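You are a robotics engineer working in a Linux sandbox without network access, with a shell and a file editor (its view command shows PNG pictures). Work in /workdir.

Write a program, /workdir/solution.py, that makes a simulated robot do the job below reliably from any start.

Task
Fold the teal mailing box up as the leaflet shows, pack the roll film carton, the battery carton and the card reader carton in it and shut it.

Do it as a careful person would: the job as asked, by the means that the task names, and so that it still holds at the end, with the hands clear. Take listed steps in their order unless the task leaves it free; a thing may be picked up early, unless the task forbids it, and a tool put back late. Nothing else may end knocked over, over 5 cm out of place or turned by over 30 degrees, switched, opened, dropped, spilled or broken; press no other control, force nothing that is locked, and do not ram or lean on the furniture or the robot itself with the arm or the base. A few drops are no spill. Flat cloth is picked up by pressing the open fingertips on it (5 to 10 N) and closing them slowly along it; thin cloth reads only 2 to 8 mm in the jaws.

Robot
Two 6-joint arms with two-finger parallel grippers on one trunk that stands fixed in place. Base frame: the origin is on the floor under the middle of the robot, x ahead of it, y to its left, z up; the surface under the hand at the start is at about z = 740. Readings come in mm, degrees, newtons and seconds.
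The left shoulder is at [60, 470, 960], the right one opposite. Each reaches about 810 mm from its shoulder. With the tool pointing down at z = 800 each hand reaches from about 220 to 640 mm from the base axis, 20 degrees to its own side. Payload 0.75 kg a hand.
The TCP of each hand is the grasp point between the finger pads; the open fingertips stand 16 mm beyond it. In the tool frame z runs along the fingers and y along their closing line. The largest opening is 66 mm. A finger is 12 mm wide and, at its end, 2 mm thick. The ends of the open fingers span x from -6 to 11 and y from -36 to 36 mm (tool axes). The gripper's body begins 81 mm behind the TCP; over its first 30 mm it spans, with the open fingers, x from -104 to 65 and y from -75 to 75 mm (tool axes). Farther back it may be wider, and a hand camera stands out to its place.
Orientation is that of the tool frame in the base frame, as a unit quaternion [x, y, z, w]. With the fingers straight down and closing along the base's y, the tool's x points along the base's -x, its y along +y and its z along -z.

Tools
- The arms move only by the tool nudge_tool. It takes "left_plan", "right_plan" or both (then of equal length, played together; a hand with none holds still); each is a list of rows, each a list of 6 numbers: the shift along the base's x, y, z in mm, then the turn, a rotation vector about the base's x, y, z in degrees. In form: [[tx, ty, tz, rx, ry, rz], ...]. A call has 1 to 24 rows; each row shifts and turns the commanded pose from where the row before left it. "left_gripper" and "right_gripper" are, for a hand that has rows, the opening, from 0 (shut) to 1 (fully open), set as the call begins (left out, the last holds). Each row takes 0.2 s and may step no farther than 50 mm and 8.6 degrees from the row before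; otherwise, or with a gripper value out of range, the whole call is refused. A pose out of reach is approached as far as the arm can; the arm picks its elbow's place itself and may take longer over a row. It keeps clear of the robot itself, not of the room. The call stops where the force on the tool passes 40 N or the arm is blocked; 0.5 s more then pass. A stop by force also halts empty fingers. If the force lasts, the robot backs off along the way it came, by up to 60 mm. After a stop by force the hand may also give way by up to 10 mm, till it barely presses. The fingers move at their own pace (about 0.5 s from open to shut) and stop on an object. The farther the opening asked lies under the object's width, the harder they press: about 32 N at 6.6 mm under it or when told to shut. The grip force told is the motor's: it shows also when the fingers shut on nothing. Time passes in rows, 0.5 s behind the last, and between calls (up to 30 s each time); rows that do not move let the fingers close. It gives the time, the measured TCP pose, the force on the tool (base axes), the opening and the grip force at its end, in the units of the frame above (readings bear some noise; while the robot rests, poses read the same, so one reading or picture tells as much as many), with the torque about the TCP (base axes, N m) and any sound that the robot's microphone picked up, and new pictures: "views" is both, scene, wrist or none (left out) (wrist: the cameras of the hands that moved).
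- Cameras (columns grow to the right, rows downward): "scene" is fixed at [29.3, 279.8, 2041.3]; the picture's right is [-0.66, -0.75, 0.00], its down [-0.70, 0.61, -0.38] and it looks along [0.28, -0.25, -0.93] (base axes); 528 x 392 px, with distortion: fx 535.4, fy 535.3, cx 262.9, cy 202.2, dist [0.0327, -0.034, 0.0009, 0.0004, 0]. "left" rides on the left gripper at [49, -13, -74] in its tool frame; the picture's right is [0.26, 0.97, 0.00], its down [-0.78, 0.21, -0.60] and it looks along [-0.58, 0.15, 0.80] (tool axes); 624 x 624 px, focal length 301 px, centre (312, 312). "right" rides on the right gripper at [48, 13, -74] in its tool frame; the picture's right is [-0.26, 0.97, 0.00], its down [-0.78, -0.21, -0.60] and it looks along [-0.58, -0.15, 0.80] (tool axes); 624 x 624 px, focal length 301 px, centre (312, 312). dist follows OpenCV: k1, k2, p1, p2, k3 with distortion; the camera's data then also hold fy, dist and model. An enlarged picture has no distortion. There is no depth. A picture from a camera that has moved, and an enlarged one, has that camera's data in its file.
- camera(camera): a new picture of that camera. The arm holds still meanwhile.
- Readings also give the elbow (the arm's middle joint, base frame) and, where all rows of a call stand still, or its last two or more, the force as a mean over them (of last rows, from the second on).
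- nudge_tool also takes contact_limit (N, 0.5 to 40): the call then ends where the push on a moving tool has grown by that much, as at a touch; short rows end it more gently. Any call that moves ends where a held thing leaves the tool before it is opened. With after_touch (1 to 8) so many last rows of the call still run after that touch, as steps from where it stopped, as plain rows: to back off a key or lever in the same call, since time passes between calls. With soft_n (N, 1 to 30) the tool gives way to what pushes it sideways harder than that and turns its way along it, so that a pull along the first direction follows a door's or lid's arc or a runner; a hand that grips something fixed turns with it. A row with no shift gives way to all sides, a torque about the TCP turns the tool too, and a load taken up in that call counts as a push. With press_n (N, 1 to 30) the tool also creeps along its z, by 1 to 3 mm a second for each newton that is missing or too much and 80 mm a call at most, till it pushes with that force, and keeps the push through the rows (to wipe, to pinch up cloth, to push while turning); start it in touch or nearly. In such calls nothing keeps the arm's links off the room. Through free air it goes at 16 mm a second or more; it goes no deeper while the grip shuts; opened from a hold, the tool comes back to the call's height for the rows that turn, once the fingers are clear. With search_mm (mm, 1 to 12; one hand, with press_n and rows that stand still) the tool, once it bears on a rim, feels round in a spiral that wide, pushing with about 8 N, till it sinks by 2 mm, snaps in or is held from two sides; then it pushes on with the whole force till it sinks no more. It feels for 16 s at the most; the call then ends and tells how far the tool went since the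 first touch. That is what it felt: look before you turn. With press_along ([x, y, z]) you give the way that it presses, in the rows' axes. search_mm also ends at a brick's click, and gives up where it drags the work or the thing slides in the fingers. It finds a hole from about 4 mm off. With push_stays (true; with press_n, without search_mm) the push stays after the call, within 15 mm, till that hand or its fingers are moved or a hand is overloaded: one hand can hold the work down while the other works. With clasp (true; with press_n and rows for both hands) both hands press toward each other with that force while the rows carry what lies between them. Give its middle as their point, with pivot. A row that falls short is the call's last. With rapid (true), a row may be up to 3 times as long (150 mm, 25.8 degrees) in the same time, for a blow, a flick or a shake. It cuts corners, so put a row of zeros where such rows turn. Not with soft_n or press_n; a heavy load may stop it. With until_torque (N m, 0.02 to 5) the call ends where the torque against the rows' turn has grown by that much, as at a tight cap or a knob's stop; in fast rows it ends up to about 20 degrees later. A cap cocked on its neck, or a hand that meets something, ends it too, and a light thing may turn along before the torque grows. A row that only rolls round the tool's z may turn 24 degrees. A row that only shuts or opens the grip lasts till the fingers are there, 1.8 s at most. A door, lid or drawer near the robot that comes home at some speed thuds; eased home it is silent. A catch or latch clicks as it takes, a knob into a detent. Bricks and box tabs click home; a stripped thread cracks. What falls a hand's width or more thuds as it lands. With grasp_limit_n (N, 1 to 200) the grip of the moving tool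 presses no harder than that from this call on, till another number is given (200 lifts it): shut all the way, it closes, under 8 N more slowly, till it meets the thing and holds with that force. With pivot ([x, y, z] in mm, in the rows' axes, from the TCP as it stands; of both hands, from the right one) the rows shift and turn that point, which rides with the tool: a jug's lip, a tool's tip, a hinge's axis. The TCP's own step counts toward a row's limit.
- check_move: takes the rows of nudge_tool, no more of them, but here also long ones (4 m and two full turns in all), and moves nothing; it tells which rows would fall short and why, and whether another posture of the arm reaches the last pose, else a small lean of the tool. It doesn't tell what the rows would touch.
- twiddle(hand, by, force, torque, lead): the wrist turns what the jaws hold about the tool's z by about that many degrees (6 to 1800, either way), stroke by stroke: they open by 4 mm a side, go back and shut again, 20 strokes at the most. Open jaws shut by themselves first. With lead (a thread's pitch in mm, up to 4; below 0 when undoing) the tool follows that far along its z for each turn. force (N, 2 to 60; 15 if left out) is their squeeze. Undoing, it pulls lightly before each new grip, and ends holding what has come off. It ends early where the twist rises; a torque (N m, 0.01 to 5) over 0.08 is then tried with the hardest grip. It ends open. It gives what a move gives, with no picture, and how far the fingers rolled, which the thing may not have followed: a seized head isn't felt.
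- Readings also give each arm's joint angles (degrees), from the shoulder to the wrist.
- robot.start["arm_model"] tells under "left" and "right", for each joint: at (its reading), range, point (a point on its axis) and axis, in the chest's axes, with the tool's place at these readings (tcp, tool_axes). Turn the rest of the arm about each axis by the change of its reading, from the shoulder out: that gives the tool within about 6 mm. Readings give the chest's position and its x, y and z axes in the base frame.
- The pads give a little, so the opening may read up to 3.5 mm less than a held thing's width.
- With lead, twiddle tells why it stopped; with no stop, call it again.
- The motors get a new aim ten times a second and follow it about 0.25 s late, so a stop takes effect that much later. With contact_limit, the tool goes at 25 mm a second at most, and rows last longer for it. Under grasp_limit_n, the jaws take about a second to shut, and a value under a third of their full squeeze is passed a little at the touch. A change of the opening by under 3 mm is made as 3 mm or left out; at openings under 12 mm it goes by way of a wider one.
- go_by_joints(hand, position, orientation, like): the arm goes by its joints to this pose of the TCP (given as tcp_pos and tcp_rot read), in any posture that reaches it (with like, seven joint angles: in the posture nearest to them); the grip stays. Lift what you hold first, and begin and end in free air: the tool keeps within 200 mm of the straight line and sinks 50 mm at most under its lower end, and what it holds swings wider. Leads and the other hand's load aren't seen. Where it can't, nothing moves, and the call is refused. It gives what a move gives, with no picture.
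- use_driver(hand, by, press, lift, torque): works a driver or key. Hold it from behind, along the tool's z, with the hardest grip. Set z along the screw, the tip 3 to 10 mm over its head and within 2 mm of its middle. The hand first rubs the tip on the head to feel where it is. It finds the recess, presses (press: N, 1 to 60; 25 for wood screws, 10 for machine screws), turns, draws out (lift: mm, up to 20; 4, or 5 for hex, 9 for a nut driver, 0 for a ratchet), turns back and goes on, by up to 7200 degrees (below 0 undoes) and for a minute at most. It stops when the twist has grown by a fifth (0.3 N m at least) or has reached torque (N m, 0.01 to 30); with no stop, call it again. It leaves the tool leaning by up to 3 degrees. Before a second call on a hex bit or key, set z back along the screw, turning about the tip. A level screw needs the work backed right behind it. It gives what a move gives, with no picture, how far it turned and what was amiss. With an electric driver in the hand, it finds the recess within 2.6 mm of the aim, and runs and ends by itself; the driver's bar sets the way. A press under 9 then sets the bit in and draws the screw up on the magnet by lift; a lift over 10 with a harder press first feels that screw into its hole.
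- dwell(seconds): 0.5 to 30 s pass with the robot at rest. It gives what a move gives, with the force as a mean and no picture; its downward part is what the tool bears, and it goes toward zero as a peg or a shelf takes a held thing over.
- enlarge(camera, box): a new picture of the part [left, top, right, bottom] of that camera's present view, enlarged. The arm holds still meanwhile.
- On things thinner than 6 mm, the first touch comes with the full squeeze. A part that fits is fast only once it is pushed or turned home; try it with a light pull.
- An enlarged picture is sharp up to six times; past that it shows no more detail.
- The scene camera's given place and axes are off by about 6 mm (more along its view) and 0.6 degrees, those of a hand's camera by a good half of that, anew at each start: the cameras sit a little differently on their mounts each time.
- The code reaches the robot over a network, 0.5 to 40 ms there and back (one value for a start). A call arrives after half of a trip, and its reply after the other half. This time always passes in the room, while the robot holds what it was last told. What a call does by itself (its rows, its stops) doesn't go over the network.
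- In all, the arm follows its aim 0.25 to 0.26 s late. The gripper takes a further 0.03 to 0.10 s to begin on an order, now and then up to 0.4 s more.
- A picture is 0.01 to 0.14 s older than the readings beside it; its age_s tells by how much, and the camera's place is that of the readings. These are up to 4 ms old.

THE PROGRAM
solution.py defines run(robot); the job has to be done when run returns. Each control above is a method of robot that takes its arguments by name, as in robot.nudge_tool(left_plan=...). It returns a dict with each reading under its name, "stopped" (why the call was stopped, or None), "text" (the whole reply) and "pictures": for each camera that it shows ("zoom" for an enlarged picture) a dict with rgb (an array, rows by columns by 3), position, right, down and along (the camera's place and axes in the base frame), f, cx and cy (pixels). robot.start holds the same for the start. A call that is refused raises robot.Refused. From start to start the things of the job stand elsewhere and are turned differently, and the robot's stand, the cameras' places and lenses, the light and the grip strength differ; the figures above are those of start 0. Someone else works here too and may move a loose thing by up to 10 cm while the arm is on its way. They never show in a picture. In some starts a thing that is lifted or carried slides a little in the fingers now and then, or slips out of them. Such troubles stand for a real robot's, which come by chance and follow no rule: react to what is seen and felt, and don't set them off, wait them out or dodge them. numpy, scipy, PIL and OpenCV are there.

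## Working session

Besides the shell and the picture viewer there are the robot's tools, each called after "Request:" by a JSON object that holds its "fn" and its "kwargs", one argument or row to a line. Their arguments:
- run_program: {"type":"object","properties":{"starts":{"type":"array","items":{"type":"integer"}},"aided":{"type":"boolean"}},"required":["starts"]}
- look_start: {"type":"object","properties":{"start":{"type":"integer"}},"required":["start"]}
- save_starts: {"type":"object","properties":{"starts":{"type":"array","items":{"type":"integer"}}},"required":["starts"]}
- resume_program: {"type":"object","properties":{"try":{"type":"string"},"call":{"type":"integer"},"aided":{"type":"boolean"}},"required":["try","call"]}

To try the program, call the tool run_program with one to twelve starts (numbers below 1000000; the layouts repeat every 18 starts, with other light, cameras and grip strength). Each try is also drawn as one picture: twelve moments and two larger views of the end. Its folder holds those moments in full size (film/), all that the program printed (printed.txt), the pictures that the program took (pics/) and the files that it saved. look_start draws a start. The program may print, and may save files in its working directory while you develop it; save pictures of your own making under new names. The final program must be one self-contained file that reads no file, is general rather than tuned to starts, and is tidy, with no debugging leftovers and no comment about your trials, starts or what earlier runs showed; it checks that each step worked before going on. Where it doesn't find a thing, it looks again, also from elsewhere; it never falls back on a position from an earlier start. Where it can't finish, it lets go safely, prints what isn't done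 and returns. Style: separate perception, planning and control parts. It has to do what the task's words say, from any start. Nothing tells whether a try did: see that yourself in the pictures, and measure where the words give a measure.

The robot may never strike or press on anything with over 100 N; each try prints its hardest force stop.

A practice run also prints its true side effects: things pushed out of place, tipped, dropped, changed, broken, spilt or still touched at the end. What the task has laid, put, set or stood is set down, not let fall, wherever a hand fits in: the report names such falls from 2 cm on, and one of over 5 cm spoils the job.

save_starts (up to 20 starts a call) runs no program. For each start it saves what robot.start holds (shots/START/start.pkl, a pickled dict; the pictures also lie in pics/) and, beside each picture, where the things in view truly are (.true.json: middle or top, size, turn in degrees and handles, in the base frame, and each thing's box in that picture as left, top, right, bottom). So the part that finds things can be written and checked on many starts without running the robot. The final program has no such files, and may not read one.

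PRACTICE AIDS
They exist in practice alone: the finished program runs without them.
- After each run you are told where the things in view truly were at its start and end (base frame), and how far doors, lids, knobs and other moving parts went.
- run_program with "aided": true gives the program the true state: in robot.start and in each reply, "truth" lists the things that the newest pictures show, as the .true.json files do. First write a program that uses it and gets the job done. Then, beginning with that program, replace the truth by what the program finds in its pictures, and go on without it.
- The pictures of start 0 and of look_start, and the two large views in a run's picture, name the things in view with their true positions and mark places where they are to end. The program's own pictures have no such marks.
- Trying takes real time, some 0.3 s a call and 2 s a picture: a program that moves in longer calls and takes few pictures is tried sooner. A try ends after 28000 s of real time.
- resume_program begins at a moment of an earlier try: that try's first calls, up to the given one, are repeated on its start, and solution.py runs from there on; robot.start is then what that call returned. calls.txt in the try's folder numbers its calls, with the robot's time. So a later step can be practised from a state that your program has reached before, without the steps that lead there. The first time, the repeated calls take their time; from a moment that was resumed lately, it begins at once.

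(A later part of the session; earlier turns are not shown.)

```bash
cd /workdir && cat dev/k_job.py
```

```text
WORDS = dict(sideL="left side wall", sideR="right side wall", earFL="left front ear", earFR="right front ear",
             earBL="left back ear", earBR="right back ear", wingL="left wing", wingR="right wing", flap="lid flap")


class Job:
    """The steps of the job, and their order."""

    TRIES = 5
    GRACE = 3.0

    def __init__(self, robot):
        self.rig, self.world = Rig(robot), World()
        self.hands = Hands(self.rig, self.world)
        self.eyes = Eyes(self.rig, self.hands, self.world)
        self.arms = self.rig.arms
        self.tries, self.lifted, self.shunned = Counter(), set(), []

    def steps(self):
        """Each step: its name, by how much (degrees or mm) it isn't done, where the box has to lie for it
        (x, y, yaw), what does it, and the creases or the carton that this works on."""
        a = self.world.angles

        def fold(name, least, station, action, verb="folding"):
            return f"{verb} the {WORDS[name]}", least - a[name], station, action, (name,)

        def from_flat(name, least, station):
            flat = name not in self.lifted and a[name] < min(least - 10, 55)
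            yield f"lifting the {WORDS[name]}", np.inf if flat else 0, station, self.lift_edge, (name,)
            yield fold(name, least, station, self.fold_up)

        if not is_locked(a):
            far, near, front = (395, 155, 7), (315, 172, 0), (320, 110, -10)
            yield from from_flat("sideR", 50, (308, 155, 7))
            yield from from_flat("sideL", 50, far)
            for side, station in (("L", far), ("R", near)):
                yield fold("earF" + side, 64, station, self.fold_ear)
                yield fold("earB" + side, 60, station, self.fold_ear)
                yield fold("side" + side, 65, station, self.stand_side, "standing")
            end = on_inner_wall(*(a[name] for name in FRONT), WIDTHS["inner"])[0]
            yield "lifting the inner wall", 14 - end[2], near, self.lift_edge, FRONT[::-1]
            yield "creasing the inner wall", 40 - a["top"] - a["inner"], front, self.crease_inner, FRONT
            yield "raising the front wall", 18 - a["front"], front, self.raise_front, FRONT
            yield "locking the inner wall", np.inf, front, self.roll_front, FRONT
        station = 330, 43, 0
        if a["back"] < 12:
            yield from from_flat("wingR", 87, (335, 50, 10))
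            yield from from_flat("wingL", 87, (345, 60, -20))
            yield from from_flat("flap", 45, station)
            yield fold("earBR", 87, station, self.fold_ear, "squaring")
            yield fold("earBL", 87, station, self.fold_ear, "squaring")
        yield "raising the back wall", 18 - a["back"], station, self.raise_lid, ("back", "lid")
        for name in CARTONS:
            yield f"packing the {name} carton", 0 if name in self.world.packed else np.inf, station, self.pack, (name,)
        yield "shutting the lid", 0 if is_shut(a) else np.inf, station, self.shut, COVER

    def open_steps(self):
        """The steps that aren't done. One that has been tried may fall a little short."""
        return [step for step in self.steps() if step[1] > self.GRACE * min(self.tries[step[0]], 3)]

    def work(self):
        self.eyes.survey()
        while steps := self.open_steps():
            what, _, station, action, things = steps[0]
            if self.tries[what] >= self.TRIES:
                return
            self.bring(flat_pose(*station, self.world.box[2, 3]), exactly=self.tries[what] > 0)
            self.tries[what] += 1
            self.attempt(what, action, *things)

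    def attempt(self, what, action, *things):
        """Does one thing, frees the hands if it goes wrong, and looks what has come of it."""
        went_through = True
        try:
            action(*things)
        except (Trouble, self.rig.robot.Refused) as trouble:
            print(f"While {what}: {trouble}")
            went_through = False
            self.hands.let_go()
        self.eyes.look(*(thing for thing in things if isinstance(thing, str) and thing in CREASES))
        return went_through

    def bring(self, station, exactly):
        """Slides the box to where a step needs it, in shorter goes if that fails."""
        world, share = self.world, 1.0
        for _ in range(10):
            shift = inverse(world.box) @ station
            if max(np.linalg.norm(shift[:2, 3]) / 12, abs(yaw_of(shift)) / 6) < (0.6 if exactly else 1) or share < 0.2:
                return
            goal = blend(world.box, next_stage(world.box, station), share)
            slid = self.attempt("sliding the box", self.tow if is_locked(world.angles) else self.drag, goal)
            share = 1.0 if slid else share / 2

    def hold(self, hand, stroke, first=True):
        self.hands.reach(hand, stroke)
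        if first:
            self.eyes.confirm()
        self.hands.perform(hand, stroke)
        self.hands.press_harder(hand)

    def drag(self, goal):
        """Slides the card over the table under the fingertips of both hands."""
        world, hands, stages = self.world, self.hands, stages_between(self.world.box, goal)
        room = world.room()
        worth, *strokes = best_pair(*(rated(arm, drags(arm, stages, room), np.eye(4), room) for arm in self.arms.values()))
        if worth == -np.inf:
            raise Trouble("the hands can't slide the card")
        strokes = dict(zip(HANDS, strokes))
        for hand, stroke in strokes.items():
            hands.reach(hand, stroke.seen_from(inverse(world.box)))
        self.eyes.confirm()
        for run in ("press", "slide"):
            self.rig.play({hand: self.arms[hand].line(stroke.marks(np.eye(4), run)) for hand, stroke in strokes.items()},
                          rest=1)
        world.box = goal
        for _ in range(3):
            lags = {hand: (arm.aimed_tool - arm.tool)[:3, 3] * (1, 1, 0) for hand, arm in self.arms.items()}
            if max(map(np.linalg.norm, lags.values())) < 3:
                break
            self.rig.play({hand: [(arm.aim, arm.push + np.clip(0.7 * lags[hand], -6, 6))]
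                           for hand, arm in self.arms.items()}, rest=1)
        hands.rise(*HANDS)

    def tow(self, goal):
        """Slides the box over the table by its front wall."""
        world, hands, stages = self.world, self.hands, stages_between(self.world.box, goal)
        hand, stroke = hands.team(lambda arm: (stroke.seen_from(inverse(world.box)) for stroke in tows(arm, stages)))
        hands.reach(hand, stroke)
        self.eyes.confirm()
        hands.perform(hand, stroke, "grip", grasp_limit_n=14)
        hands.perform(hand, stroke, "slide", rest=1)
        hands.perform(hand, stroke, "ease", grasp_limit_n=200)
        world.box = goal

    def held_down(self, strokes, spots):
        """Lets one hand press the card on the table at one of the spots and brings the other to the start of one
        of its strokes. Gives that hand and stroke."""
        hand, stroke, holding = self.hands.team(strokes, self.hands.holding(spots))
        self.hold(other(hand), holding)
        self.hands.reach(hand, stroke)
        return hand, stroke

    def fold_over(self, hand, stroke, **resting):
        """Presses a crease, lets it spring back and lifts both hands off."""
        self.world.creased.update(resting)
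        self.hands.perform(hand, stroke, "fold", rest=1)
        self.hands.perform(hand, stroke, "ease")
        self.world.expect(**resting)
        self.hands.rise(*HANDS)

    def lift_edge(self, name, *others):
        hands = self.hands
        hand, stroke = hands.team(lambda arm: levers(name))
        hands.reach(hand, stroke)
        self.eyes.confirm()
        self.world.creased.update((name, *others))
        hands.perform(hand, stroke, "press")
        hands.perform(hand, stroke, "pinch", grasp_limit_n=9)
        hands.perform(hand, stroke, "lift", grasp_limit_n=16)
        slipped = self.arms[hand].opening < 2
        hands.perform(hand, stroke, "back", grasp_limit_n=200)
        if slipped:
            raise Trouble("the edge has slipped out of the fingers")
        self.lifted.add(name)
        self.world.expect(**{name: 18.0})
        hands.rise(hand)

    def fold_up(self, name):
        if name[:4] == "side":
            deepest, rests, spots = 150, 68, [(0, -45), (30 if name == "sideL" else -30, 45), (0, 45)]
        else:
            deepest, rests, spots = *((108, 52) if name == "flap" else (172, 92)), [(0, 40), (0, 20), (0, 0)]
        hand, stroke = self.held_down(lambda arm: folds(self.world.angles, name, deepest), spots)
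        self.lifted.discard(name)
        self.fold_over(hand, stroke, **{name: rests})

    def fold_ear(self, name):
        world, end = self.world, -1 if name[3] == "F" else 1
        spots = [(0, -end * 45), (0, -end * 100), (0, end * 100), (0, end * 150)]
        if is_locked(world.angles):
            spots = list(product((0, -35, 35), (0, -20)))
        hand, stroke = self.held_down(lambda arm: ear_pushes(arm, world.box, world.angles, name), spots)
        self.fold_over(hand, stroke, **{name: 92.0 if is_locked(world.angles) else 72.0})

    def stand_side(self, name):
        world = self.world
        hand, stroke = self.held_down(lambda arm: side_pushes(arm, world.box, world.angles, name),
                                      [(0, 100), (0, -100), (0, 160), (0, -150)])
        self.fold_over(hand, stroke, **{name: 68.0})

    def crease_inner(self, *_):
        hand, stroke = self.held_down(lambda arm: inner_creasings(self.world.angles), [(0, 20), (0, 35), (0, 100)])
        self.hands.perform(hand, stroke, "press")
        self.fold_over(hand, stroke, front=3.0, top=10.0, inner=42.0)

    def raise_front(self, *_):
        hand, stroke = self.held_down(lambda arm: front_lifts(self.world.angles), [(0, -10), (0, 5), (0, 20), (0, 35)])
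        self.hands.perform(hand, stroke)
        self.world.expect(front=27.0)
        self.hands.rise(*HANDS, by=30)

    def roll_front(self, *_):
        """One hand stands the front wall up and tips the inner wall over. The other presses the side walls upright,
        so that their ears get under it. Then the wall is rolled down and pinched."""
        world, hands, spots = self.world, self.hands, [(0, 30), (-15, 40), (0, 50)]
        hand, stroke, holding, *presses = hands.team(
            lambda arm: rolls(world.angles, 46), hands.holding(spots),
            *(lambda arm, name=name: ear_presses(world.angles, name) for name in ("earBL", "earBR")))
        helper = other(hand)
        self.hold(helper, holding)
        hands.reach(hand, stroke)
        hands.perform(hand, stroke, "tip", rest=1)
        if (self.arms[hand].tool - self.arms[hand].aimed_tool)[2, 3] < -2:
            raise Trouble("the finger has slid over the inner wall")
        world.expect(front=88.0, top=25.0, inner=65.0, earFL=110.0, earFR=110.0)
        hands.rise(helper, by=30)
        for press, side in zip(presses, "LR"):
            hands.reach(helper, press)
            hands.perform(helper, press)
            world.expect(**{"side" + side: 88.0, "earF" + side: 90.0})
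            hands.rise(helper, by=30)
        holdings = holds(self.arms[helper], world.box, spots + [(0, 100)])
        self.hold(helper, hands.beside(helper, holdings, stroke, "roll", "pinch"), first=False)
        try:
            for mark in stroke.marks(world.box, "roll"):
                hands.move(hand, mark, openings={hand: mark.opening}, rest=1)
            hands.perform(hand, stroke, "pinch")
            world.expect(front=90.0, top=50.0, inner=115.0)
            hands.rise(helper, by=30)
            self.seat_tabs(hand)
        except Trouble:
            hands.rise(helper, by=70)
            hands.perform(hand, stroke, "undo", grasp_limit_n=200)
            world.expect(front=52.0, top=40.0, inner=65.0)
            raise
        hands.rise(helper, by=30)
        hands.perform(hand, stroke, "ease")
        world.expect(**LOCKED)
        hands.rise(*HANDS)

    def seat_tabs(self, hand):
        """With the double wall lightly pinched by one hand, both press it down till its tabs are in their slots."""
        hands, helper = self.hands, other(hand)
        press = hands.beside(helper, strip_presses())
        hands.lean_on(hand, -4 * EZ, rest=4, openings={hand: 0}, grasp_limit_n=14)
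        self.hold(helper, press, first=False)
        hands.press_harder(helper, reading=34)
        for force, squeeze in ((8, 10), (16, 10), (25, 10), (15, 7)):
            hands.lean_on(hand, -force * EZ, rest=3, openings={hand: 0}, grasp_limit_n=squeeze)
        hands.lean_on(hand, NO_PUSH, openings={hand: 20}, grasp_limit_n=200)

    def raise_lid(self, *creases):
        hand, stroke = self.held_down(lambda arm: lid_lifts(self.world.angles), [(0, 20), (0, 0)])
        self.world.creased.update(creases)
        self.hands.perform(hand, stroke)
        self.world.expect(back=26.0)
        self.hands.rise(*HANDS, by=30)

    def plan_carry(self, carton):
        """The hand, its grip and the carton's place in the box, all in the base frame."""
        world, room = self.world, self.world.room()
        places = packing_places(carton, world.packed.values())
        for place, hand in product(islice(places, 6), HANDS[::-1]):
            worth, *carry = best_carry(self.arms[hand], carton, world.box @ place, room)
            if worth > -np.inf:
                return hand, *carry
        raise Trouble("no hand can take the carton to the box")

    def hover_over(self, name):
        """Finds a carton and brings a hand over it. Gives the carton and how it is to be carried."""
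        fallen, table = self.tries[f"packing the {name} carton"] > 1, self.world.box[2, 3]
        carton = self.eyes.find(name, fallen, self.shunned)
        for _ in range(3):
            hand, grip, goal = self.plan_carry(carton)
            self.hands.travel(hand, pose(HOVER * EZ) @ carton.place @ grip, carton.size[1] + 24)
            seen = self.eyes.find_below(hand, carton, [table + BOARD] + [table + CARD] * fallen)
            if seen is None:
                self.shunned = self.shunned[-1:] + [carton.place[:2, 3]]
                raise Trouble("the carton isn't where it was seen")
            shift = inverse(carton.place) @ seen.place
            carton = seen.seen_from(turn_about(seen.place[:3, 3], EZ * 180 * round(yaw_of(shift) / 180)))
            if np.linalg.norm(shift[:2, 3]) < 12 and abs(wrap(yaw_of(shift), 180)) < 10:
                return carton, hand, grip, goal
        raise Trouble("the carton doesn't stay in one place")

    def pick(self, hand, carton, grip):
        """Feels for what the carton lies on, grips the carton and lifts it. Gives the tool's pose in its frame."""
        hands, arm, table = self.hands, self.arms[hand], self.world.box[2, 3]

        def lowest():
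            return apply(arm.tool, finger_points(round(arm.opening)))[:, 2].min()

        def lower(level, speed):
            tool = carton.place @ grip
            tool[2, 3] += level - apply(tool, finger_points(round(arm.opening)))[:, 2].min()
            hands.move(hand, Mark(tool, speed=speed), rest=1)

        hands.move(hand, Mark(pose(45 * EZ) @ carton.place @ grip))
        lower(table + BOARD + 7, 80)
        if lowest() > table + BOARD + 14:
            raise Trouble("a finger has landed on something")
        lower(table - 2, 40)
        support = lowest()
        lower(support + 3, 60)
        self.rig.play({}, {hand: 0}, rest=4, grasp_limit_n=18)
        if abs(arm.opening - carton.size[1]) > 6:
            raise Trouble("the carton isn't in the fingers")
        held = inverse(pose((support - carton.place[2, 3]) * EZ) @ carton.place) @ arm.tool
        held[1, 3] = grip[1, 3]
        hands.move(hand, Mark(pose(25 * EZ) @ arm.aimed_tool, speed=80), carrying=True)
        return held

    def put(self, hand, carton, held, place):
        """Carries the carton to a place, sets it down there and lets go."""
        hands, arm = self.hands, self.arms[hand]
        above = pose(HOVER * EZ) @ place @ held
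        self.rig.play({hand: route(arm, above, round(arm.opening), self.world.room(), None, lowest=95)}, carrying=True)
        held = self.eyes.find_in_hand(hand, carton, held)
        if arm.opening < carton.size[1] - 8:
            raise Trouble("the carton has slipped out")
        hands.move(hand, Mark(pose(15 * EZ) @ place @ held, speed=100), Mark(place @ held, -3 * EZ, 40), rest=1, carrying=True)
        self.rig.play({}, {hand: carton.size[1] + 9}, rest=2, grasp_limit_n=200)
        hands.move(hand, Mark(place @ held), Mark(above, speed=100))

    def pack(self, name):
        world = self.world
        carton, hand, grip, goal = self.hover_over(name)
        if not (self.tries[f"packing the {name} carton"] > 2 and is_packed(carton.seen_from(inverse(world.box)))):
            held = self.pick(hand, carton, grip)
            try:
                self.put(hand, carton, held, goal)
            except Trouble:
                if self.arms[hand].opening > carton.size[1] - 8 and self.arms[hand].pinching:
                    self.put(hand, carton, held, carton.place)
                raise
            carton = self.eyes.find_below(hand, Carton(name, goal, carton.size, 1.0), [goal[2, 3]])
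        if carton is None or not is_packed(carton.seen_from(inverse(world.box))):
            raise Trouble("the carton doesn't lie where it was to go")
        world.packed[name] = carton.seen_from(inverse(world.box))
        self.shunned = []

    def shut(self, *creases):
        world, hands = self.world, self.hands
        world.creased.update(creases)
        if world.angles["back"] + world.angles["lid"] > 155:
            hand, stroke = hands.team(lambda arm: lid_presses(world.angles))
            hands.reach(hand, stroke)
            self.eyes.confirm()
            hands.perform(hand, stroke)
        else:
            hand, stroke, flap = hands.team(lambda arm: lid_pushes(world.angles), lambda arm: flap_pushes(world.angles))
            helper = other(hand)
            hands.reach(helper, flap)
            self.eyes.confirm()
            hands.perform(helper, flap, "press")
            hands.reach(hand, stroke)
            hands.perform(hand, stroke, "lift", "fold")
            hands.perform(helper, flap, "take", rest=1)
            hands.perform(hand, stroke, "prop", "brace")
            for run in ("fold", "tuck", "shut", "ease"):
                hands.perform(helper, flap, run, rest=1)
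            hands.perform(hand, stroke, "ease")
        world.expect(**SHUT)
        hands.rise(*HANDS, by=40)
        hands.withdraw()
        self.rig.call("dwell", seconds=5)


def run(robot):
    job = Job(robot)
    try:
        job.work()
    except (Trouble, robot.Refused) as trouble:
        print("Stopped:", trouble)
        with suppress(Trouble, robot.Refused):
            job.hands.let_go()
            job.hands.withdraw()
    left = [step[0] for step in job.open_steps()]
    print("Not done: " + ", ".join(left) if left else "The box is folded, packed and shut.")
```

```bash
cd /workdir && cat dev/i_hands.py dev/j_eyes.py dev/z_dev.py
```

```text
class World:
    """What is known of the box: its pose, its creases' angles, which of them have been bent, and the cartons in it
    (in its frame). `far` tells how far ahead the table is known to be free."""

    def __init__(self):
        self.box, self.far = flat_pose(0, 0, 0, TABLE_Z), Room.FAR
        self.angles, self.creased, self.packed = dict.fromkeys(CREASES, 0.0), set(), {}

    def expect(self, **angles):
        self.angles.update(angles)
        self.creased.update(angles)

    def corners(self, margin=0.0):
        points = np.concatenate([apply(self.box @ m, np.c_[PANELS[name][3], np.zeros(len(PANELS[name][3]))])
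                                 for name, m in panel_poses(self.angles).items()])
        return np.concatenate([points + margin * vec(x, y, 0) for x in (-1, 1) for y in (-1, 1)])

    def room(self):
        return Room(self.box, self.angles, self.far, [carton.seen_from(self.box) for carton in self.packed.values()])


def other(hand):
    return HANDS[1 - HANDS.index(hand)]


class Hands:
    """Chooses strokes for the two hands and moves the hands along them."""

    def __init__(self, rig, world):
        self.rig, self.world, self.arms = rig, world, rig.arms
        eye = vec(*rig.robot.start["pictures"]["scene"]["position"])
        self.parked = {hand: parking(arm, eye) for hand, arm in self.arms.items()}

    def team(self, work, *helps):
        """The working hand, its stroke, and the other hand's stroke for each of its jobs. Each argument gives
        the strokes that an arm has to choose from."""
        best, box, room = (-np.inf,), self.world.box, self.world.room()
        for hand, arm in self.arms.items():
            helper = self.arms[other(hand)]
            choices = rated(arm, work(arm), box, room)
            if choices:
                worth, *strokes = best_team(choices, *(rated(helper, job(helper), box, room) for job in helps))
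                best = max(best, (worth, hand, *strokes), key=lambda choice: choice[0])
        if best[0] == -np.inf:
            raise Trouble("the hands find no way to share the work")
        return best[1:]

    def beside(self, hand, strokes, busy=Stroke(0), *runs):
        """The best of these strokes for one hand while the other stays where it is or goes on with its stroke."""
        partner, box = self.arms[other(hand)], self.world.box
        tools = [partner.tool] + [mark.tool for mark in busy.marks(box, *runs)]
        staying = ENOUGH, Stroke(0), swept(tools, round(partner.opening))
        stroke = best_pair([staying], rated(self.arms[hand], strokes, box, self.world.room()))[2]
        if stroke is None:
            raise Trouble(f"there is no room for the {hand} hand")
        return stroke

    def holding(self, spots):
        return lambda arm: holds(arm, self.world.box, spots)

    def travel(self, hand, tool, opening):
        arm = self.arms[hand]
        if arm.adrift:
            self.rig.jump(hand, arm.aim)
        self.rig.play({hand: route(arm, tool, opening, self.world.room(), self.arms[other(hand)])}, {hand: opening})

    def reach(self, hand, stroke):
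        """Brings a hand through free air to where a stroke begins."""
        self.travel(hand, stroke.marks(self.world.box)[0].tool, stroke.opening)

    def move(self, hand, *marks, **options):
        self.rig.play({hand: self.arms[hand].line(marks)}, **options)

    def perform(self, hand, stroke, *runs, **options):
        for opening, marks in groupby(stroke.marks(self.world.box, *runs), lambda mark: mark.opening):
            self.move(hand, *marks, openings=None if opening is None else {hand: opening}, **options)

    def lean_on(self, hand, force, rest=2, **options):
        """The hand stays where it is aimed and pushes with this force, given in the box's frame."""
        self.move(hand, Mark(self.arms[hand].aimed_tool, self.world.box[:3, :3] @ force), rest=rest, **options)

    def press_harder(self, hand, by=8.0, reading=30.0):
        """Presses down harder, but only till the force reads so much: the robot stops at 40 N."""
        arm = self.arms[hand]
        self.move(hand, Mark(arm.aimed_tool, arm.push - np.clip(reading - arm.force, 0, by) * EZ))

    def rise(self, *hands, by=50):
        """Stops pushing and lifts the hands; an arm that is stretched far draws in as it rises."""
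        paths = {}
        for hand in hands:
            arm = self.arms[hand]
            here = arm.aimed_tool
            here[:2, 3] = arm.tool[:2, 3]
            inward = unit(arm.kin.shoulder - here[:3, 3]) * (1, 1, 0)
            tops = [pose(by * (EZ + share * inward)) @ here for share in (0, 0.3, 0.8)]
            top = next((top for top in tops if arm.kin.margin(arm.kin.solve(top, arm.aim)) > 2), here)
            paths[hand] = arm.line([Mark(here), Mark(top)])
        self.rig.play(paths)

    def let_go(self):
        """Frees both hands from whatever they pinch or press."""
        openings = {hand: arm.opening + 22 for hand, arm in self.arms.items() if arm.pinching}
        if openings:
            self.rig.play({}, openings, rest=2, grasp_limit_n=200)
        self.rise(*HANDS, by=60)

    def withdraw(self):
        """Takes both hands away to their own sides."""
        paths = {}
        for hand, arm in self.arms.items():
            if arm.adrift:
                self.rig.jump(hand, arm.aim)
            if np.abs(arm.aim - self.parked[hand]).max() > 3:
                paths[hand] = route(arm, arm.kin.forward(self.parked[hand]), 0, self.world.room(), None, forced=True)
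        if paths:
            self.rig.play(paths)
class Eyes:
    """Takes pictures and keeps the knowledge of the world up to date."""

    def __init__(self, rig, hands, world):
        self.rig, self.hands, self.world, self.arms = rig, hands, world, rig.arms
        self.scene = Picture(rig.robot.start["pictures"]["scene"]).told_pose

    def scene_view(self, points):
        return self.rig.close_up(self.scene, points), self.scene

    def hand_view(self, hand):
        arm = self.arms[hand]
        return self.rig.picture(hand), arm.model.camera(arm.readings)

    def view_from_above(self, hand, point, height):
        self.hands.withdraw()
        self.hands.travel(hand, overlook(self.arms[hand], point, height), 66)
        return self.hand_view(hand)

    def sight_blank(self, hand):
        """Views the flat blank from many postures of one arm."""
        arm, box = self.arms[hand], self.world.box
        errors, sightings = np.eye(4), []
        for q in survey_postures(arm, box):
            self.rig.play({hand: arm.swing(q)}, {hand: 66}, rest=2, views="wrist")
            guess = arm.model.camera(arm.readings)
            fit = Fit(Picture(self.rig.reply["pictures"][hand]), guess @ errors, box, {},
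                      spread_of(camera=(8, 4))).run((40, 30, 16, 8, 4))
            if fit.share() > 0.7:
                errors = inverse(guess) @ fit.state()[0]
                sightings.append((hand, arm.readings, inverse(box) @ fit.state()[0], fit.spread()[:6, :6]))
        self.rig.play({hand: arm.swing(self.hands.parked[hand])})
        return sightings

    def survey(self):
        """Finds the flat blank and, with it as a target, how the arms and the cameras truly stand."""
        world = self.world
        for hand in HANDS:
            self.rig.jump(hand, self.hands.parked[hand])
        for attempt in range(4):
            view = (self.rig.picture("scene"), self.scene) if attempt < 2 else \
                self.view_from_above(HANDS[attempt % 2], vec(400, 100, TABLE_Z), 300)
            world.box = search_box(*view, [world.angles], TABLE_Z, range(0, 360, 4))[1]
            self.hands.withdraw()
            picture, _ = self.scene_view(world.corners(25))
            overview = Fit(picture, self.scene, world.box, {}, spread_of(camera=(6, 0.6), box=(6, 2))).run((24, 12, 6, 4))
            if overview.share() < 0.6:
                continue
            camera, world.box, _ = overview.state()
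            sightings = [self.sight_blank(hand) for hand in HANDS]
            if min(map(len, sightings)) < 4 or astray(self.scene_view(world.corners(25))[0], *overview.state()) > 0.15:
                continue
            models, box = calibrate(sum(sightings, []), world.box)
            for hand, arm in self.arms.items():
                arm.model = models[hand]
            guess, world.box = box @ inverse(world.box) @ camera, box
            self.scene = Fit(picture, guess, box, {}, spread_of(camera=(6, 0.6))).run((6, 4)).state()[0]
            world.far = max(world.far, world.corners()[:, 0].max() - 30)
            return
        raise Trouble("the flat blank isn't found")

    def fits(self, doubtful):
        """Fits of the box, each from a wider search or from another place than the one before."""
        world = self.world
        shapes, yaws = [world.angles], yaw_of(world.box) + np.arange(-60, 61, 4)
        if "back" in world.creased:
            shapes += [{**world.angles, **guess, "flap": 53.0} for guess in COVER_GUESSES]
            yaws = yaw_of(world.box) + np.arange(-24, 25, 6)

        def searched(view):
            return search_box(*view, shapes, world.box[2, 3], yaws)[::-1]

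        def fitted(view, sureness, box, angles):
            return best_fit(*view, sureness, box, angles, world.creased, doubtful)

        yield fitted(self.scene_view(world.corners(30)), (0.1, 0.01), world.box, world.angles)
        world.box, world.angles = searched((self.rig.picture("scene"), self.scene))
        yield fitted(self.scene_view(world.corners(30)), (0.1, 0.01), world.box, world.angles)
        for hand in HANDS:
            with suppress(Trouble):
                view = self.view_from_above(hand, world.corners().mean(0) * (1, 1, 0) + TABLE_Z * EZ, 290)
                yield fitted(view, (0.5, 0.15), *searched(view))

    def look(self, *doubtful):
        """Finds how the box stands now; the doubtful creases may stand at any angle."""
        self.hands.withdraw()
        world, best = self.world, (-np.inf, None)
        for fit in self.fits(doubtful):
            best = max(best, (fit.share() - 2 * astray(fit.picture, *fit.state()), fit), key=lambda entry: entry[0])
            if best[0] > 0.45:
                break
        if best[0] < 0.1:
            raise Trouble("the box isn't seen clearly")
        _, box, world.angles = best[1].state()
        world.box = flat_pose(*box[:2, 3], yaw_of(box), world.box[2, 3])

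    def confirm(self):
        """Makes sure that the box still lies where it was seen."""
        world = self.world
        if astray(*self.scene_view(world.corners(30)), world.box, world.angles) > 0.3:
            raise Trouble("the box has been moved")

    def find(self, name, anyhow, shunned):
        """Finds a carton on the table; `anyhow` if it may have fallen. It isn't at the shunned places."""
        table = self.world.box[2, 3]
        low, high = vec(210, -480), vec(690, 260 if anyhow else 80)
        found = []
        for point in (None, (400, -300, table), (540, -200, table), (380, -80, table)):
            view = self.scene_view(block(*zip(low, high), (table, table), 200)) if point is None else \
                self.view_from_above("right", vec(*point), 240)
            found.append(find_carton(*view, name, low, high, [table + BOARD], anyhow, shunned))
            if found[-1].clearness > 0.42:
                break
        return max(found, key=lambda carton: carton.clearness)

    def find_below(self, hand, carton, levels):
        """The carton as the hand's camera sees it near where it is expected; None if it doesn't show."""
        middle = carton.place[:2, 3]
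        seen = find_carton(*self.hand_view(hand), carton.name, middle - 45, middle + 45, levels,
                           turned_over=carton.size[2] != CARTONS[carton.name][2])
        return seen if seen.clearness > 0.4 else None

    def find_in_hand(self, hand, carton, grip):
        """The tool's pose in the frame of the carton that it holds, which may have slid along the fingers."""
        picture, _ = self.hand_view(hand)
        camera = grip @ self.arms[hand].model.mount
        colour = carton_colour(picture, carton.name, picture.f / np.linalg.norm(camera[:3, 3]))
        seen = max((fit_carton(picture, camera, colour, carton.name, carton.size, 0.0, vec(x, 0, 0)) for x in (-10, 0, 10)),
                   key=lambda seen: seen.clearness)
        sure = seen.clearness > 0.4 and abs(seen.place[0, 3]) < 20
        return pose((-seen.place[0, 3], 0, 0)) @ grip if sure else grip
import pickle,time,base64,os,traceback,builtins
np.set_printoptions(precision=1,suppress=True,linewidth=220)
LOG=open('log.txt','w'); CALLS=[]; JOB=[None]; BASE=[0]; TRUTH={}; T0=time.time()
def log(*a): builtins.print(*a,file=LOG,flush=True)
def print(*a): builtins.print(*a); log('PRINT',*a)
SHORT={'left side':'sideL','right side':'sideR','left front ear':'earFL','right front ear':'earFR','left back ear':'earBL','right back ear':'earBR','front wall':'front','wall top':'top','inner wall':'inner','back wall':'back','lid':'lid','lid flap':'flap','left lid wing':'wingL','right lid wing':'wingR'}
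def truth(): return {t['name'].replace('teal mailing box','').strip():t for t in JOB[0].rig.reply.get('truth',[])}
def tstr():
    T=truth()
    s=('T '+' '.join('%.0f'%v for v in (*T['']['centre'][:2],T['']['yaw']))+(f"/{T['']['tilt']}" if T['']['tilt'] else '') if '' in T else 'T')
    return s+' '+' '.join(f"{SHORT[n]}={t['now']:.0f}" for n,t in sorted(T.items()) if n in SHORT and abs(t['now'])>1.5)
def ncall(): return len(CALLS)+BASE[0]
def astr(a): return ' '.join(f'{k}={v:.0f}' for k,v in a.items() if abs(v)>2)
def tipstr(h):
    job=JOB[0]; a=job.arms[h]; B=job.world.box; p=apply(inverse(B)@a.tool,(3,0,16)); w=apply(inverse(B)@a.aimed_tool,(3,0,16))
    f=lambda v:' '.join('%.0f'%x for x in v)
    return f"{h[0].upper()}[{f(p)}] e[{f(p-w)}] F[{f(vec(*job.rig.reply[h+'_force'])@B[:3,:3])}] o{a.opening:.1f}"
TAG=['']; NOW=[0]
_call=Rig.call
def call(self,name,**kw):
    r=_call(self,name,**kw); NOW[0]=r.get('t',NOW[0])
    CALLS.append((name,kw,{k:(v if k!='pictures' else {c:{a:(b if a!='rgb' else cv2.imencode('.png',b)[1]) for a,b in p.items()} for c,p in v.items()}) for k,v in r.items()},{h:(a.sent,a.wanted,a.heading,a.model.errors) for h,a in self.arms.items()}))
    if name in('nudge_tool','go_by_joints','dwell') and not os.environ.get('DRY'):
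        for l in r['text'].split('\n'):
            if not l.startswith(('stops so far','t:','left_','right_','chest','left joints','right joints')): log(f'  #{ncall()} !!',l[:160])
        if name=='nudge_tool' and TAG[0] not in('travel','withdraw','survey','rise'): log(f'  #{ncall()}',TAG[0],*[tipstr(h) for h in HANDS if h+'_plan' in kw],tstr())
    return r
Rig.call=call
def tagged(cls,name,label=None):
    f=getattr(cls,name)
    def g(self,*a,**k):
        old=TAG[0]; TAG[0]=label(*a) if label else name
        try: return f(self,*a,**k)
        finally: TAG[0]=old
    setattr(cls,name,g)
for n in('travel','withdraw','rise','lean_on','press_harder'): tagged(Hands,n)
tagged(Eyes,'survey'); tagged(Hands,'perform',lambda h,s,*r:'+'.join(r or s.runs))
for n in('pick','put','drag','roll_front'): tagged(Job,n)
def after(owner,name,note):
    f=owner[name] if isinstance(owner,dict) else getattr(owner,name)
    def g(*a,**k):
        r=f(*a,**k); note(r,*a); return r
    owner.__setitem__(name,g) if isinstance(owner,dict) else setattr(owner,name,g)
def show(fit,*a):
    c,b,an=fit.state(); os.makedirs('fits',exist_ok=True)
    log(f'  #{ncall()} fit {fit.share():.2f} as {astray(fit.picture,c,b,an):.2f} box',b[:2,3],round(yaw_of(b),1),astr(an),'|',tstr())
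    cv2.imwrite(f'fits/{ncall():03d}.jpg',draw_fit(fit)); pickle.dump((a[1:],CALLS[-1][2].get('pictures')),open(f'fits/{ncall():03d}.pkl','wb'))
def cstr(c,*a):
    if c is None: return log(f'  #{ncall()} carton None')
    t=truth().get(c.name+' carton'); log(f'  #{ncall()} carton',c.name,c.place[:3,3],round(yaw_of(c.place),1),c.size[1],'c%.2f'%c.clearness,'| T',t and (t['centre'],t['yaw'],t.get('tilt')))
G=globals()
after(G,'best_fit',show); after(G,'find_carton',cstr); after(Eyes,'find_in_hand',lambda r,s,h,c,g:log('  in hand',r[:3,3]-g[:3,3],truth().get(c.name+' carton',{}).get('tilt')))
after(G,'best_team',lambda r,*a:log('  worth %.1f'%r[0]) if r[0]>-np.inf else None)
after(G,'calibrate',lambda r,s,b:log('  calib',len(s),r[1][:3,3],round(yaw_of(r[1]),1),tstr()))
after(G,'astray',lambda r,*a:log(f'  #{ncall()} astray %.2f'%r) if r>0.15 else None)
_attempt=Job.attempt
def attempt(self,what,action,*things):
    checkpoint(self,ncall()); log(f"== #{ncall()} t={NOW[0]:.0f} real={time.time()-T0:.0f}",what,self.tries[what],*[(t[:2,3],round(yaw_of(t))) for t in things if not isinstance(t,str)])
    if STOP and STOP(self,what): raise SystemExit
    return _attempt(self,what,action,*things)
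Job.attempt=attempt; STOP=None
def checkpoint(job,name):
    os.makedirs('ck',exist_ok=True); w=dict(job.world.__dict__); w['packed']={k:c.__dict__ for k,c in w['packed'].items()}
    scene=dict(job.rig.robot.start['pictures']['scene']); scene['rgb']=np.zeros(scene['rgb'].shape[:2]+(0,),'u1')
    arms={h:{**{k:v for k,v in a.__dict__.items() if k not in('model','told')},'errors':a.model.errors} for h,a in job.arms.items()}
    pickle.dump(dict(n=ncall(),world=w,arms=arms,scene=scene,cam=job.eyes.scene,tries=dict(job.tries),lifted=job.lifted,parked=job.hands.parked),open(f'ck/{name:03d}.pkl','wb'))
def restore(robot,blob):
    st=pickle.loads(base64.b64decode(blob)); BASE[0]=st['n']; robot.start.setdefault('pictures',{})['scene']=st['scene']
    job=Job.__new__(Job); job.rig=Rig.__new__(Rig); job.rig.robot=robot; job.arms=job.rig.arms={h:Arm(h) for h in HANDS}; job.rig.reply=robot.start
    job.world=World(); job.world.__dict__.update(st['world']); job.world.packed={k:Carton(**c) for k,c in job.world.packed.items()}
    job.hands=Hands(job.rig,job.world); job.hands.parked=st['parked']
    job.eyes=Eyes.__new__(Eyes); job.eyes.__dict__.update(rig=job.rig,hands=job.hands,world=job.world,arms=job.arms,scene=st['cam'],survey=lambda:None)
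    job.tries=Counter({k:min(v,1) for k,v in st['tries'].items()} if KEEP else {}); job.shunned=[]; job.lifted=set(st.get('lifted',()))
    for h,a in st['arms'].items(): job.arms[h].model=ArmModel(h,a.pop('errors')); job.arms[h].__dict__.update(a)
    return job
KEEP=False
_run=run; _Job=Job
def run(robot):
    job=JOB[0]=restore(robot,BLOB) if 'BLOB' in G else _Job(robot)
    G['Job']=lambda r:job
    try: main(job) if 'main' in G else _run(robot)
    except SystemExit: pass
    except Exception: log(traceback.format_exc()); builtins.print('CRASH')
    finally: pickle.dump(CALLS,open('log.pkl','wb')); log('end real s',round(time.time()-T0),'t',NOW[0],dict(job.tries))
```

```bash
cd /workdir && cat dev/g_rig.py dev/c_model.py; cat mk.sh lg.sh cl.sh; cat tmp/pl.py; cat dev/off.py
```

```text
class Trouble(Exception):
    """A step could not be done."""


NO_PUSH = np.zeros(3)


class Mark:
    """A pose that the tool is to pass, the force (N) it is to push with there, the speed (mm/s) of the way
    and, if the fingers are to move, their opening (mm) for the way."""

    def __init__(self, tool, push=NO_PUSH, speed=150.0, opening=None):
        self.tool, self.push, self.speed, self.opening = tool, np.asarray(push, float), speed, opening

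    def seen_from(self, frame):
        return Mark(frame @ self.tool, frame[:3, :3] @ self.push, self.speed, self.opening)


class Arm:
    """One arm's state. Its paths list, for each row of 0.2 s, the true joint angles and the tool's push."""

    SAG = vec(0, 0.203, 0.088, 0.705, 0.6, 0)
    REST = vec(0, 0.147, 0.086, 0, 0, 0)
    FRICTION = vec(0.138, 0.57, 0.076, 0.106, 0.238, 0.168)
    LOAD_FRICTION = vec(0, 0.084, 0.102, 0, 0, 0)
    GIVE = vec(0.25, 0.21, 0.14, 0.8, 0.48, 2.0)

    def __init__(self, hand):
        self.hand = hand
        self.told = Kinematics(hand)
        self.model = ArmModel(hand)
        self.readings = self.sent = self.wanted = self.trail = None
        self.heading, self.strain, self.adrift = np.ones(6), np.zeros(6), True
        self.opening, self.asked_opening, self.force, self.push = 66.0, 66.0, 0.0, NO_PUSH

    def update(self, reply):
        q = np.delete(reply[self.hand + "_joint angles"], 2)
        told = pose(reply[self.hand + "_tcp_pos"], Rotation.from_quat(reply[self.hand + "_tcp_rot"]).as_matrix())
        finer = self.told.solve(told, q)
        self.readings = (finer + q) / 2 if finer is not None and np.abs(finer - q).max() < 0.5 else q
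        self.opening, self.force = reply[self.hand + "_opening"], np.linalg.norm(reply[self.hand + "_force"])

    def reset(self):
        """After a stop the robot aims at about where it is."""
        self.wanted, self.strain, self.heading, self.adrift = self.readings, np.zeros(6), np.zeros(6), True
        self.sent = self.command(self.joints, NO_PUSH)

    @property
    def pinching(self):
        return self.opening > self.asked_opening + 1.2

    @property
    def stance(self):
        return self.aim, self.push

    @property
    def kin(self):
        return self.model.kin

    @property
    def joints(self):
        return self.readings + self.model.offset

    @property
    def aim(self):
        return self.wanted + self.model.offset

    @property
    def tool(self):
        return self.kin.forward(self.joints)

    @property
    def aimed_tool(self):
        return self.kin.forward(self.aim)

    def strain_of(self, joints, push):
        return self.GIVE * (push @ self.kin.jacobian(joints)[:3]) / 1000

    def command(self, joints, push):
        """The joint command that brings the soft joints to these angles, against weight and friction,
        while the tool pushes with this force."""
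        wanted = joints - self.model.offset
        strain = self.strain_of(joints, push)
        step = wanted + strain - self.wanted - self.strain
        self.heading = np.where(np.abs(step) > 0.004, np.sign(step), self.heading)
        self.wanted, self.strain, self.push = wanted, strain, push
        load = self.told.weight_torques(wanted)
        drag = self.FRICTION + self.LOAD_FRICTION * np.abs(load)
        return wanted + strain - self.SAG * load - self.REST + self.heading * drag

    def rewind(self, row, shortfall):
        """The last call ended with this row, so many mm short of its aim."""
        before, after = self.trail[row - 1:row + 1]
        length = np.linalg.norm((self.told.forward(after[0]) - self.told.forward(before[0]))[:3, 3])
        share, self.adrift = min(shortfall / max(length, 0.1), 1), True
        self.sent, self.wanted, self.strain, self.push = (b + share * (a - b) for a, b in zip(before, after))

    def rows(self, path):
        rows, self.trail = [], [(self.sent, self.wanted, self.strain, self.push)]
        for joints, push in path:
            command = self.command(joints, push)
            a, b = self.told.forward(self.sent), self.told.forward(command)
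            row = np.r_[b[:3, 3] - a[:3, 3], rotvec(b[:3, :3] @ a[:3, :3].T)]
            excess = max(np.linalg.norm(row[:3]) / 49.5, np.linalg.norm(row[3:]) / 8.5)
            if excess > 1:
                row /= excess
                command = self.told.solve(pose(a[:3, 3] + row[:3], turn(row[3:]) @ a[:3, :3]), command)
            rows.append(row.tolist())
            self.sent = command
            self.trail.append((self.sent, self.wanted, self.strain, self.push))
        return rows

    def line(self, marks, start=None):
        """A path along straight lines through these marks."""
        q, push = start or self.stance
        a, path = self.kin.forward(q), []
        for mark in marks:
            b = mark.tool
            steps = max(np.linalg.norm(b[:3, 3] - a[:3, 3]) / (0.2 * mark.speed), np.linalg.norm(mark.push - push) / 13,
                        np.linalg.norm(rotvec(b[:3, :3] @ a[:3, :3].T)) / min(6.0, 2.0 + 0.04 * mark.speed), 0.5)
            steps = int(np.ceil(steps - 0.05))
            for s in np.arange(1, steps + 1) / steps:
                q = self.kin.solve(blend(a, b, s), q)
                if self.kin.margin(q) < 1:
                    raise Trouble(f"the {self.hand} hand can't reach {b[:3, 3].round()}")
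                path.append((q, push + s * (mark.push - push)))
            a, push = b, mark.push
        return path

    def swing(self, goal, start=None):
        """A path that is straight in the joints."""
        start = self.aim if start is None else start
        poses = [self.kin.forward(start + s * (goal - start)) for s in np.linspace(0, 1, 13)]
        steps = max(max(np.linalg.norm(b[:3, 3] - a[:3, 3]) / 36, np.linalg.norm(rotvec(b @ inverse(a))) / 7)
                    for a, b in zip(poses, poses[1:])) * 12
        steps = int(max(steps, np.abs(goal - start).max() / 10)) + 1
        return [(start + (goal - start) * (i + 1) / steps, NO_PUSH) for i in range(steps)]


class Rig:
    """Talks to the robot."""

    def __init__(self, robot):
        self.robot = robot
        self.arms = {hand: Arm(hand) for hand in HANDS}
        self.note(robot.start)

    def note(self, reply):
        self.reply = reply
        for arm in self.arms.values():
            if arm.hand + "_tcp_pos" in reply:
                arm.update(reply)
        return reply

    def call(self, name, **arguments):
        return self.note(getattr(self.robot, name)(**arguments))

    def jump(self, hand, joints):
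        """Goes by the joints, which also makes the commanded pose known."""
        arm = self.arms[hand]
        arm.wanted = arm.readings
        command = arm.command(joints, NO_PUSH)
        goal = arm.told.forward(command)
        self.call("go_by_joints", hand=hand, position=goal[:3, 3].tolist(),
                  orientation=Rotation.from_matrix(goal[:3, :3]).as_quat().tolist(),
                  like=np.insert(command, 2, 0).tolist())
        arm.sent, arm.adrift = command, False

    def play(self, paths, openings=None, rest=0, carrying=False, **options):
        """Plays the hands' paths together, with the fingers set to these openings (mm) as they begin."""
        openings = openings or {}
        paths = {hand: list(paths.get(hand) or [self.arms[hand].stance]) for hand in {**paths, **openings}}
        length, first = max(map(len, paths.values())) + rest, 0
        while first < length:
            arguments = dict(options)
            for hand, path in paths.items():
                path += [path[-1]] * (length - len(path))
                arguments[hand + "_plan"] = self.arms[hand].rows(path[first:first + 24])
                if hand in openings:
                    self.arms[hand].asked_opening = min(openings[hand], 66.0)
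                    arguments[hand + "_gripper"] = self.arms[hand].asked_opening / 66.0
            reply = self.call("nudge_tool", **arguments)
            if reply["stopped"]:
                for hand, arm in self.arms.items():
                    paths.setdefault(hand, [arm.stance])
                    arm.reset()
                if carrying or "left the tool" not in reply["stopped"]:
                    raise Trouble("a move was cut short: " + reply["stopped"])
                first += int(re.search(r"row (\d+)", reply["stopped"] + " row 1").group(1))
            else:
                first += self.rows_played(paths, reply["text"])

    def rows_played(self, hands, text):
        """A call ends with a row that falls short of its aim, which does no harm if it is by little."""
        found = re.search(r"(left|right) hand out of reach.*?row (\d+).*?short by ([\d.]+) mm and ([\d.]+)", text)
        if not found:
            return 24
        row, shift, angle = int(found[2]), float(found[3]), float(found[4])
        for hand in hands:
            self.arms[hand].rewind(row, shift * (hand == found[1]))
        if shift > 7 or angle > 3:
            raise Trouble(f"a pose was out of the {found[1]} hand's reach")
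        return row

    def picture(self, camera):
        return Picture(self.call("camera", camera=camera)["pictures"][camera])

    def close_up(self, camera_pose, points):
        """The scene camera's enlarged picture of these points."""
        whole = self.robot.start["pictures"]["scene"]
        height, width = whole["rgb"].shape[:2]
        p = apply(inverse(camera_pose), points)
        pixels = p[:, :2] / p[:, 2:] * whole["f"] + (whole["cx"], whole["cy"])
        low = np.clip(pixels.min(0) - 6, 0, (width - 40, height - 40))
        high = np.clip(pixels.max(0) + 6, low + 40, (width, height))
        return Picture(self.call("enlarge", camera="scene", box=[int(v) for v in (*low, *high)])["pictures"]["zoom"])


TABLE_Z = 740.0
CARD = 3.0


def mirrored(half):
    return half + [(-x, y) for x, y in reversed(half)]


def make_panels():
    """name: (parent, point on the crease, crease axis, outline), all in the flat blank's frame."""
    panels = {
        "base": (None, None, None, mirrored([(86.5, -71.5), (86.5, 71.5)])),
        "front": ("base", (0, -71.5), (-1, 0), mirrored([(88.3, -125.6), (88.3, -78), (86.5, -71.5)])),
        "top": ("front", (0, -124.6), (-1, 0), mirrored([(84.5, -131.2), (84.5, -124.6)])),
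        "inner": ("top", (0, -131.2), (-1, 0), mirrored(
            [(30.3, -183.3), (32.3, -186.2), (63.5, -186.2), (65.5, -183.3), (81.3, -183.3), (84.3, -131.2)])),
        "back": ("base", (0, 71.5), (1, 0), mirrored([(86.6, 71.5), (86.6, 125.6)])),
        "lid": ("back", (0, 124.9), (1, 0), mirrored([(82.8, 124.9), (82.8, 258.2)])),
        "flap": ("lid", (0, 257.8), (1, 0), mirrored([(77.3, 257.8), (65.5, 302.3)])),
    }
    ear = [(90, 68.3), (138.1, 68.3), (138.1, 108.5), (128.2, 128.4), (90, 128.4)]
    wing = [(82.2, 131.5), (91.4, 133.5), (100.3, 139.1), (109.3, 149.1), (118.2, 163), (127.2, 181),
            (127.2, 233.7), (82.2, 251.2)]
    side = [(86.5, -69.1), (139.8, -69.1), (139.8, 69.1), (86.5, 69.1)]
    for tag, s in (("L", -1), ("R", 1)):
        panels["side" + tag] = ("base", (s * 86.5, 0), (0, -s), [(s * x, y) for x, y in side][::s])
        panels["wing" + tag] = ("lid", (s * 82.2, 0), (0, -s), [(s * x, y) for x, y in wing][::s])
        for end, e in (("F", -1), ("B", 1)):
            panels["ear" + end + tag] = ("side" + tag, (0, e * 68.3), (e, 0),
                                         [(s * x, e * y) for x, y in ear][::s * e])
    return {name: (parent, parent and vec(*point, CARD / 2), parent and vec(*axis, 0), np.array(outline, float))
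            for name, (parent, point, axis, outline) in panels.items()}


PANELS = make_panels()
CREASES = [name for name in PANELS if name != "base"]
SLOTS = [np.array([(s * 29.4, -67.8), (s * 29.4, -63.2), (s * 66.2, -63.2), (s * 66.2, -67.8)][::s])
         for s in (-1, 1)]


def panel_poses(angles):
    """Where each panel's points of the flat blank have gone, in the box's frame."""
    poses = {}
    for name, (parent, point, axis, _) in PANELS.items():
        poses[name] = poses[parent] @ turn_about(point, axis * angles.get(name, 0.0)) if parent else np.eye(4)
    return poses


LOCKED = dict(front=90.0, top=86.0, inner=94.0, sideL=89.0, sideR=89.0, earFL=90.0, earFR=90.0)
SHUT = dict(back=89.0, lid=90.0, flap=90.0, wingL=90.0, wingR=90.0)


def is_locked(angles):
    """Whether the inner wall is rolled home over the front ears."""
    return angles.get("front", 0) > 80 and angles["top"] + angles["inner"] > 165


def is_shut(angles):
    return angles.get("back", 0) > 80 and angles["back"] + angles["lid"] > 174


def covered(angles):
    """The panels that lie between others."""
    return ("earFL", "earFR") * int(is_locked(angles)) + ("wingL", "wingR", "flap", "earBL", "earBR") * int(is_shut(angles))


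def inside(outline, points):
    x, y = points[..., 0, None], points[..., 1, None]
    a, b = outline, np.roll(outline, -1, 0)
    crosses = (a[:, 1] > y) != (b[:, 1] > y)
    at = a[:, 0] + (y - a[:, 1]) * (b[:, 0] - a[:, 0]) / (b[:, 1] - a[:, 1] + 1e-9)
    return (crosses & (x < at)).sum(-1) % 2 == 1


def make_edges(spacing=4.0):
    """Points on the edges of each panel, the outward normals there, and whether the edge is cut or a crease."""
    edges = {}
    for name, (_, _, _, outline) in PANELS.items():
        points, normals = [], []
        for loop in [outline] + (SLOTS if name == "base" else []):
            for a, b in zip(loop, np.roll(loop, -1, 0)):
                length = np.linalg.norm(b - a)
                count = int((length - 2) / spacing + 0.5)
                for s in (np.arange(count) + 0.5) / max(count, 1):
                    points.append(a + (b - a) * s)
                    normals.append(vec(b[1] - a[1], a[0] - b[0]) / length)
        points, normals = np.array(points), np.array(normals)
        cut = np.ones(len(points), bool)
        for other in PANELS:
            if other != name:
                cut &= ~inside(PANELS[other][3], points + 0.6 * normals)
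        edges[name] = (points, normals, cut)
    return edges


EDGES = make_edges()


#!/bin/bash
# usage: mk.sh [extra.py|-] [checkpoint.pkl]   (dev build)
cd /workdir/dev; cat [a-y]_*.py viz.py z_dev.py > ../solution.py
if [ -n "$1" ] && [ "$1" != - ]; then cat "$1" >> ../solution.py; fi
if [ -n "$2" ]; then echo "BLOB='$(base64 -w0 /workdir/runs/$2)'" >> ../solution.py; fi
python3 -m py_compile ../solution.py
#!/bin/bash
# lg.sh RUN 'start pattern' nlines
awk -v pat="$2" '$0 ~ pat {p=1} p' runs/$1/log.txt | grep -v -e "stops so far" -e " drag " | sed -e 's/(the readings.*//' -e 's/ real=[0-9]*//' | cut -c1-${4:-200} | head -${3:-40}
#!/bin/bash
sed -e 's/earB.=7[0-9] \?//g' -e 's/earF.=7[0-9] \?//g' -e 's/side.=\(6[5-9]\|7[0-2]\) \?//g' -e 's/grip+press+ease/earpress/' -e 's/ (the readings.*//'
exec(open('/workdir/dev/off.py').read())
A={h:Arm(h) for h in HANDS}
def desc(h,s,box):
    t=s.tools(box); z=box[:3,:3].T@t[0][:3,2]; return f"{h} tip {apply(inverse(box)@t[0],(3,0,16)).round()} z {z.round(2)} x {(box[:3,:3].T@t[0][:3,0]).round(1)} q {posture(A[h],t[0]).round()} slack {slack(A[h],t):.0f} cost {s.cost:.1f}"
def team(box,an,work,*helps,hands=HANDS):
    room=Room(box,an)
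    for h in hands:
        t0=time.time(); o=HANDS[1-HANDS.index(h)]
        W=rated(A[h],work(A[h]),box,room)
        if not W: print(box[:2,3],round(yaw_of(box)),h,'none'); continue
        H=[rated(A[o],j(A[o]),box,room) for j in helps]
        if not helps:
            m,s,_=max(W,key=lambda c:c[0]-c[1].cost); w,S=m-s.cost,[s]
        else: w,*S=best_team(W,*H)
        print(box[:2,3],round(yaw_of(box)),h,len(W),[len(x) for x in H],'worth %.1f'%w,'%.1fs'%(time.time()-t0))
        if S:
            print('   ',desc(h,S[0],box),'clear %.0f'%room.clearance(S[0].tools(box),S[0].opening))
            for s in S[1:]: print('   ',desc(o,s,box),'gap %.0f'%gap(swept(S[0].tools(box),S[0].opening),swept(s.tools(box),s.opening)))
def ck(path):
    n,st,scene=pickle.load(open('/workdir/runs/'+path,'rb'))
    for h,a in st['arms'].items():
        a=dict(a); A[h].model=ArmModel(h,a.pop('errors')); A[h].__dict__.update(a)
    return st
import glob,time,pickle,sys
exec(''.join(open(f).read() for f in sorted(glob.glob('/workdir/dev/[a-y]_*.py'))+['/workdir/dev/viz.py']))
def rundir(run): return '/workdir/runs/'+run if __import__('os').path.isdir('/workdir/runs/'+run) else sorted(glob.glob('/workdir/runs/'+('' if run=='last' else run)+'*'))[-1]
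def loadlog(run): return pickle.load(open(rundir(run)+'/log.pkl','rb'))
def pic(p):
    p=dict(p); p['rgb']=cv2.imdecode(p['rgb'],1); return Picture(p)
def meas(r,h): return pose(r[h+'_tcp_pos'],Rotation.from_quat(r[h+'_tcp_rot']).as_matrix())
def joints(r,h):
    a=Arm(h); a.update(r); return a.readings
```

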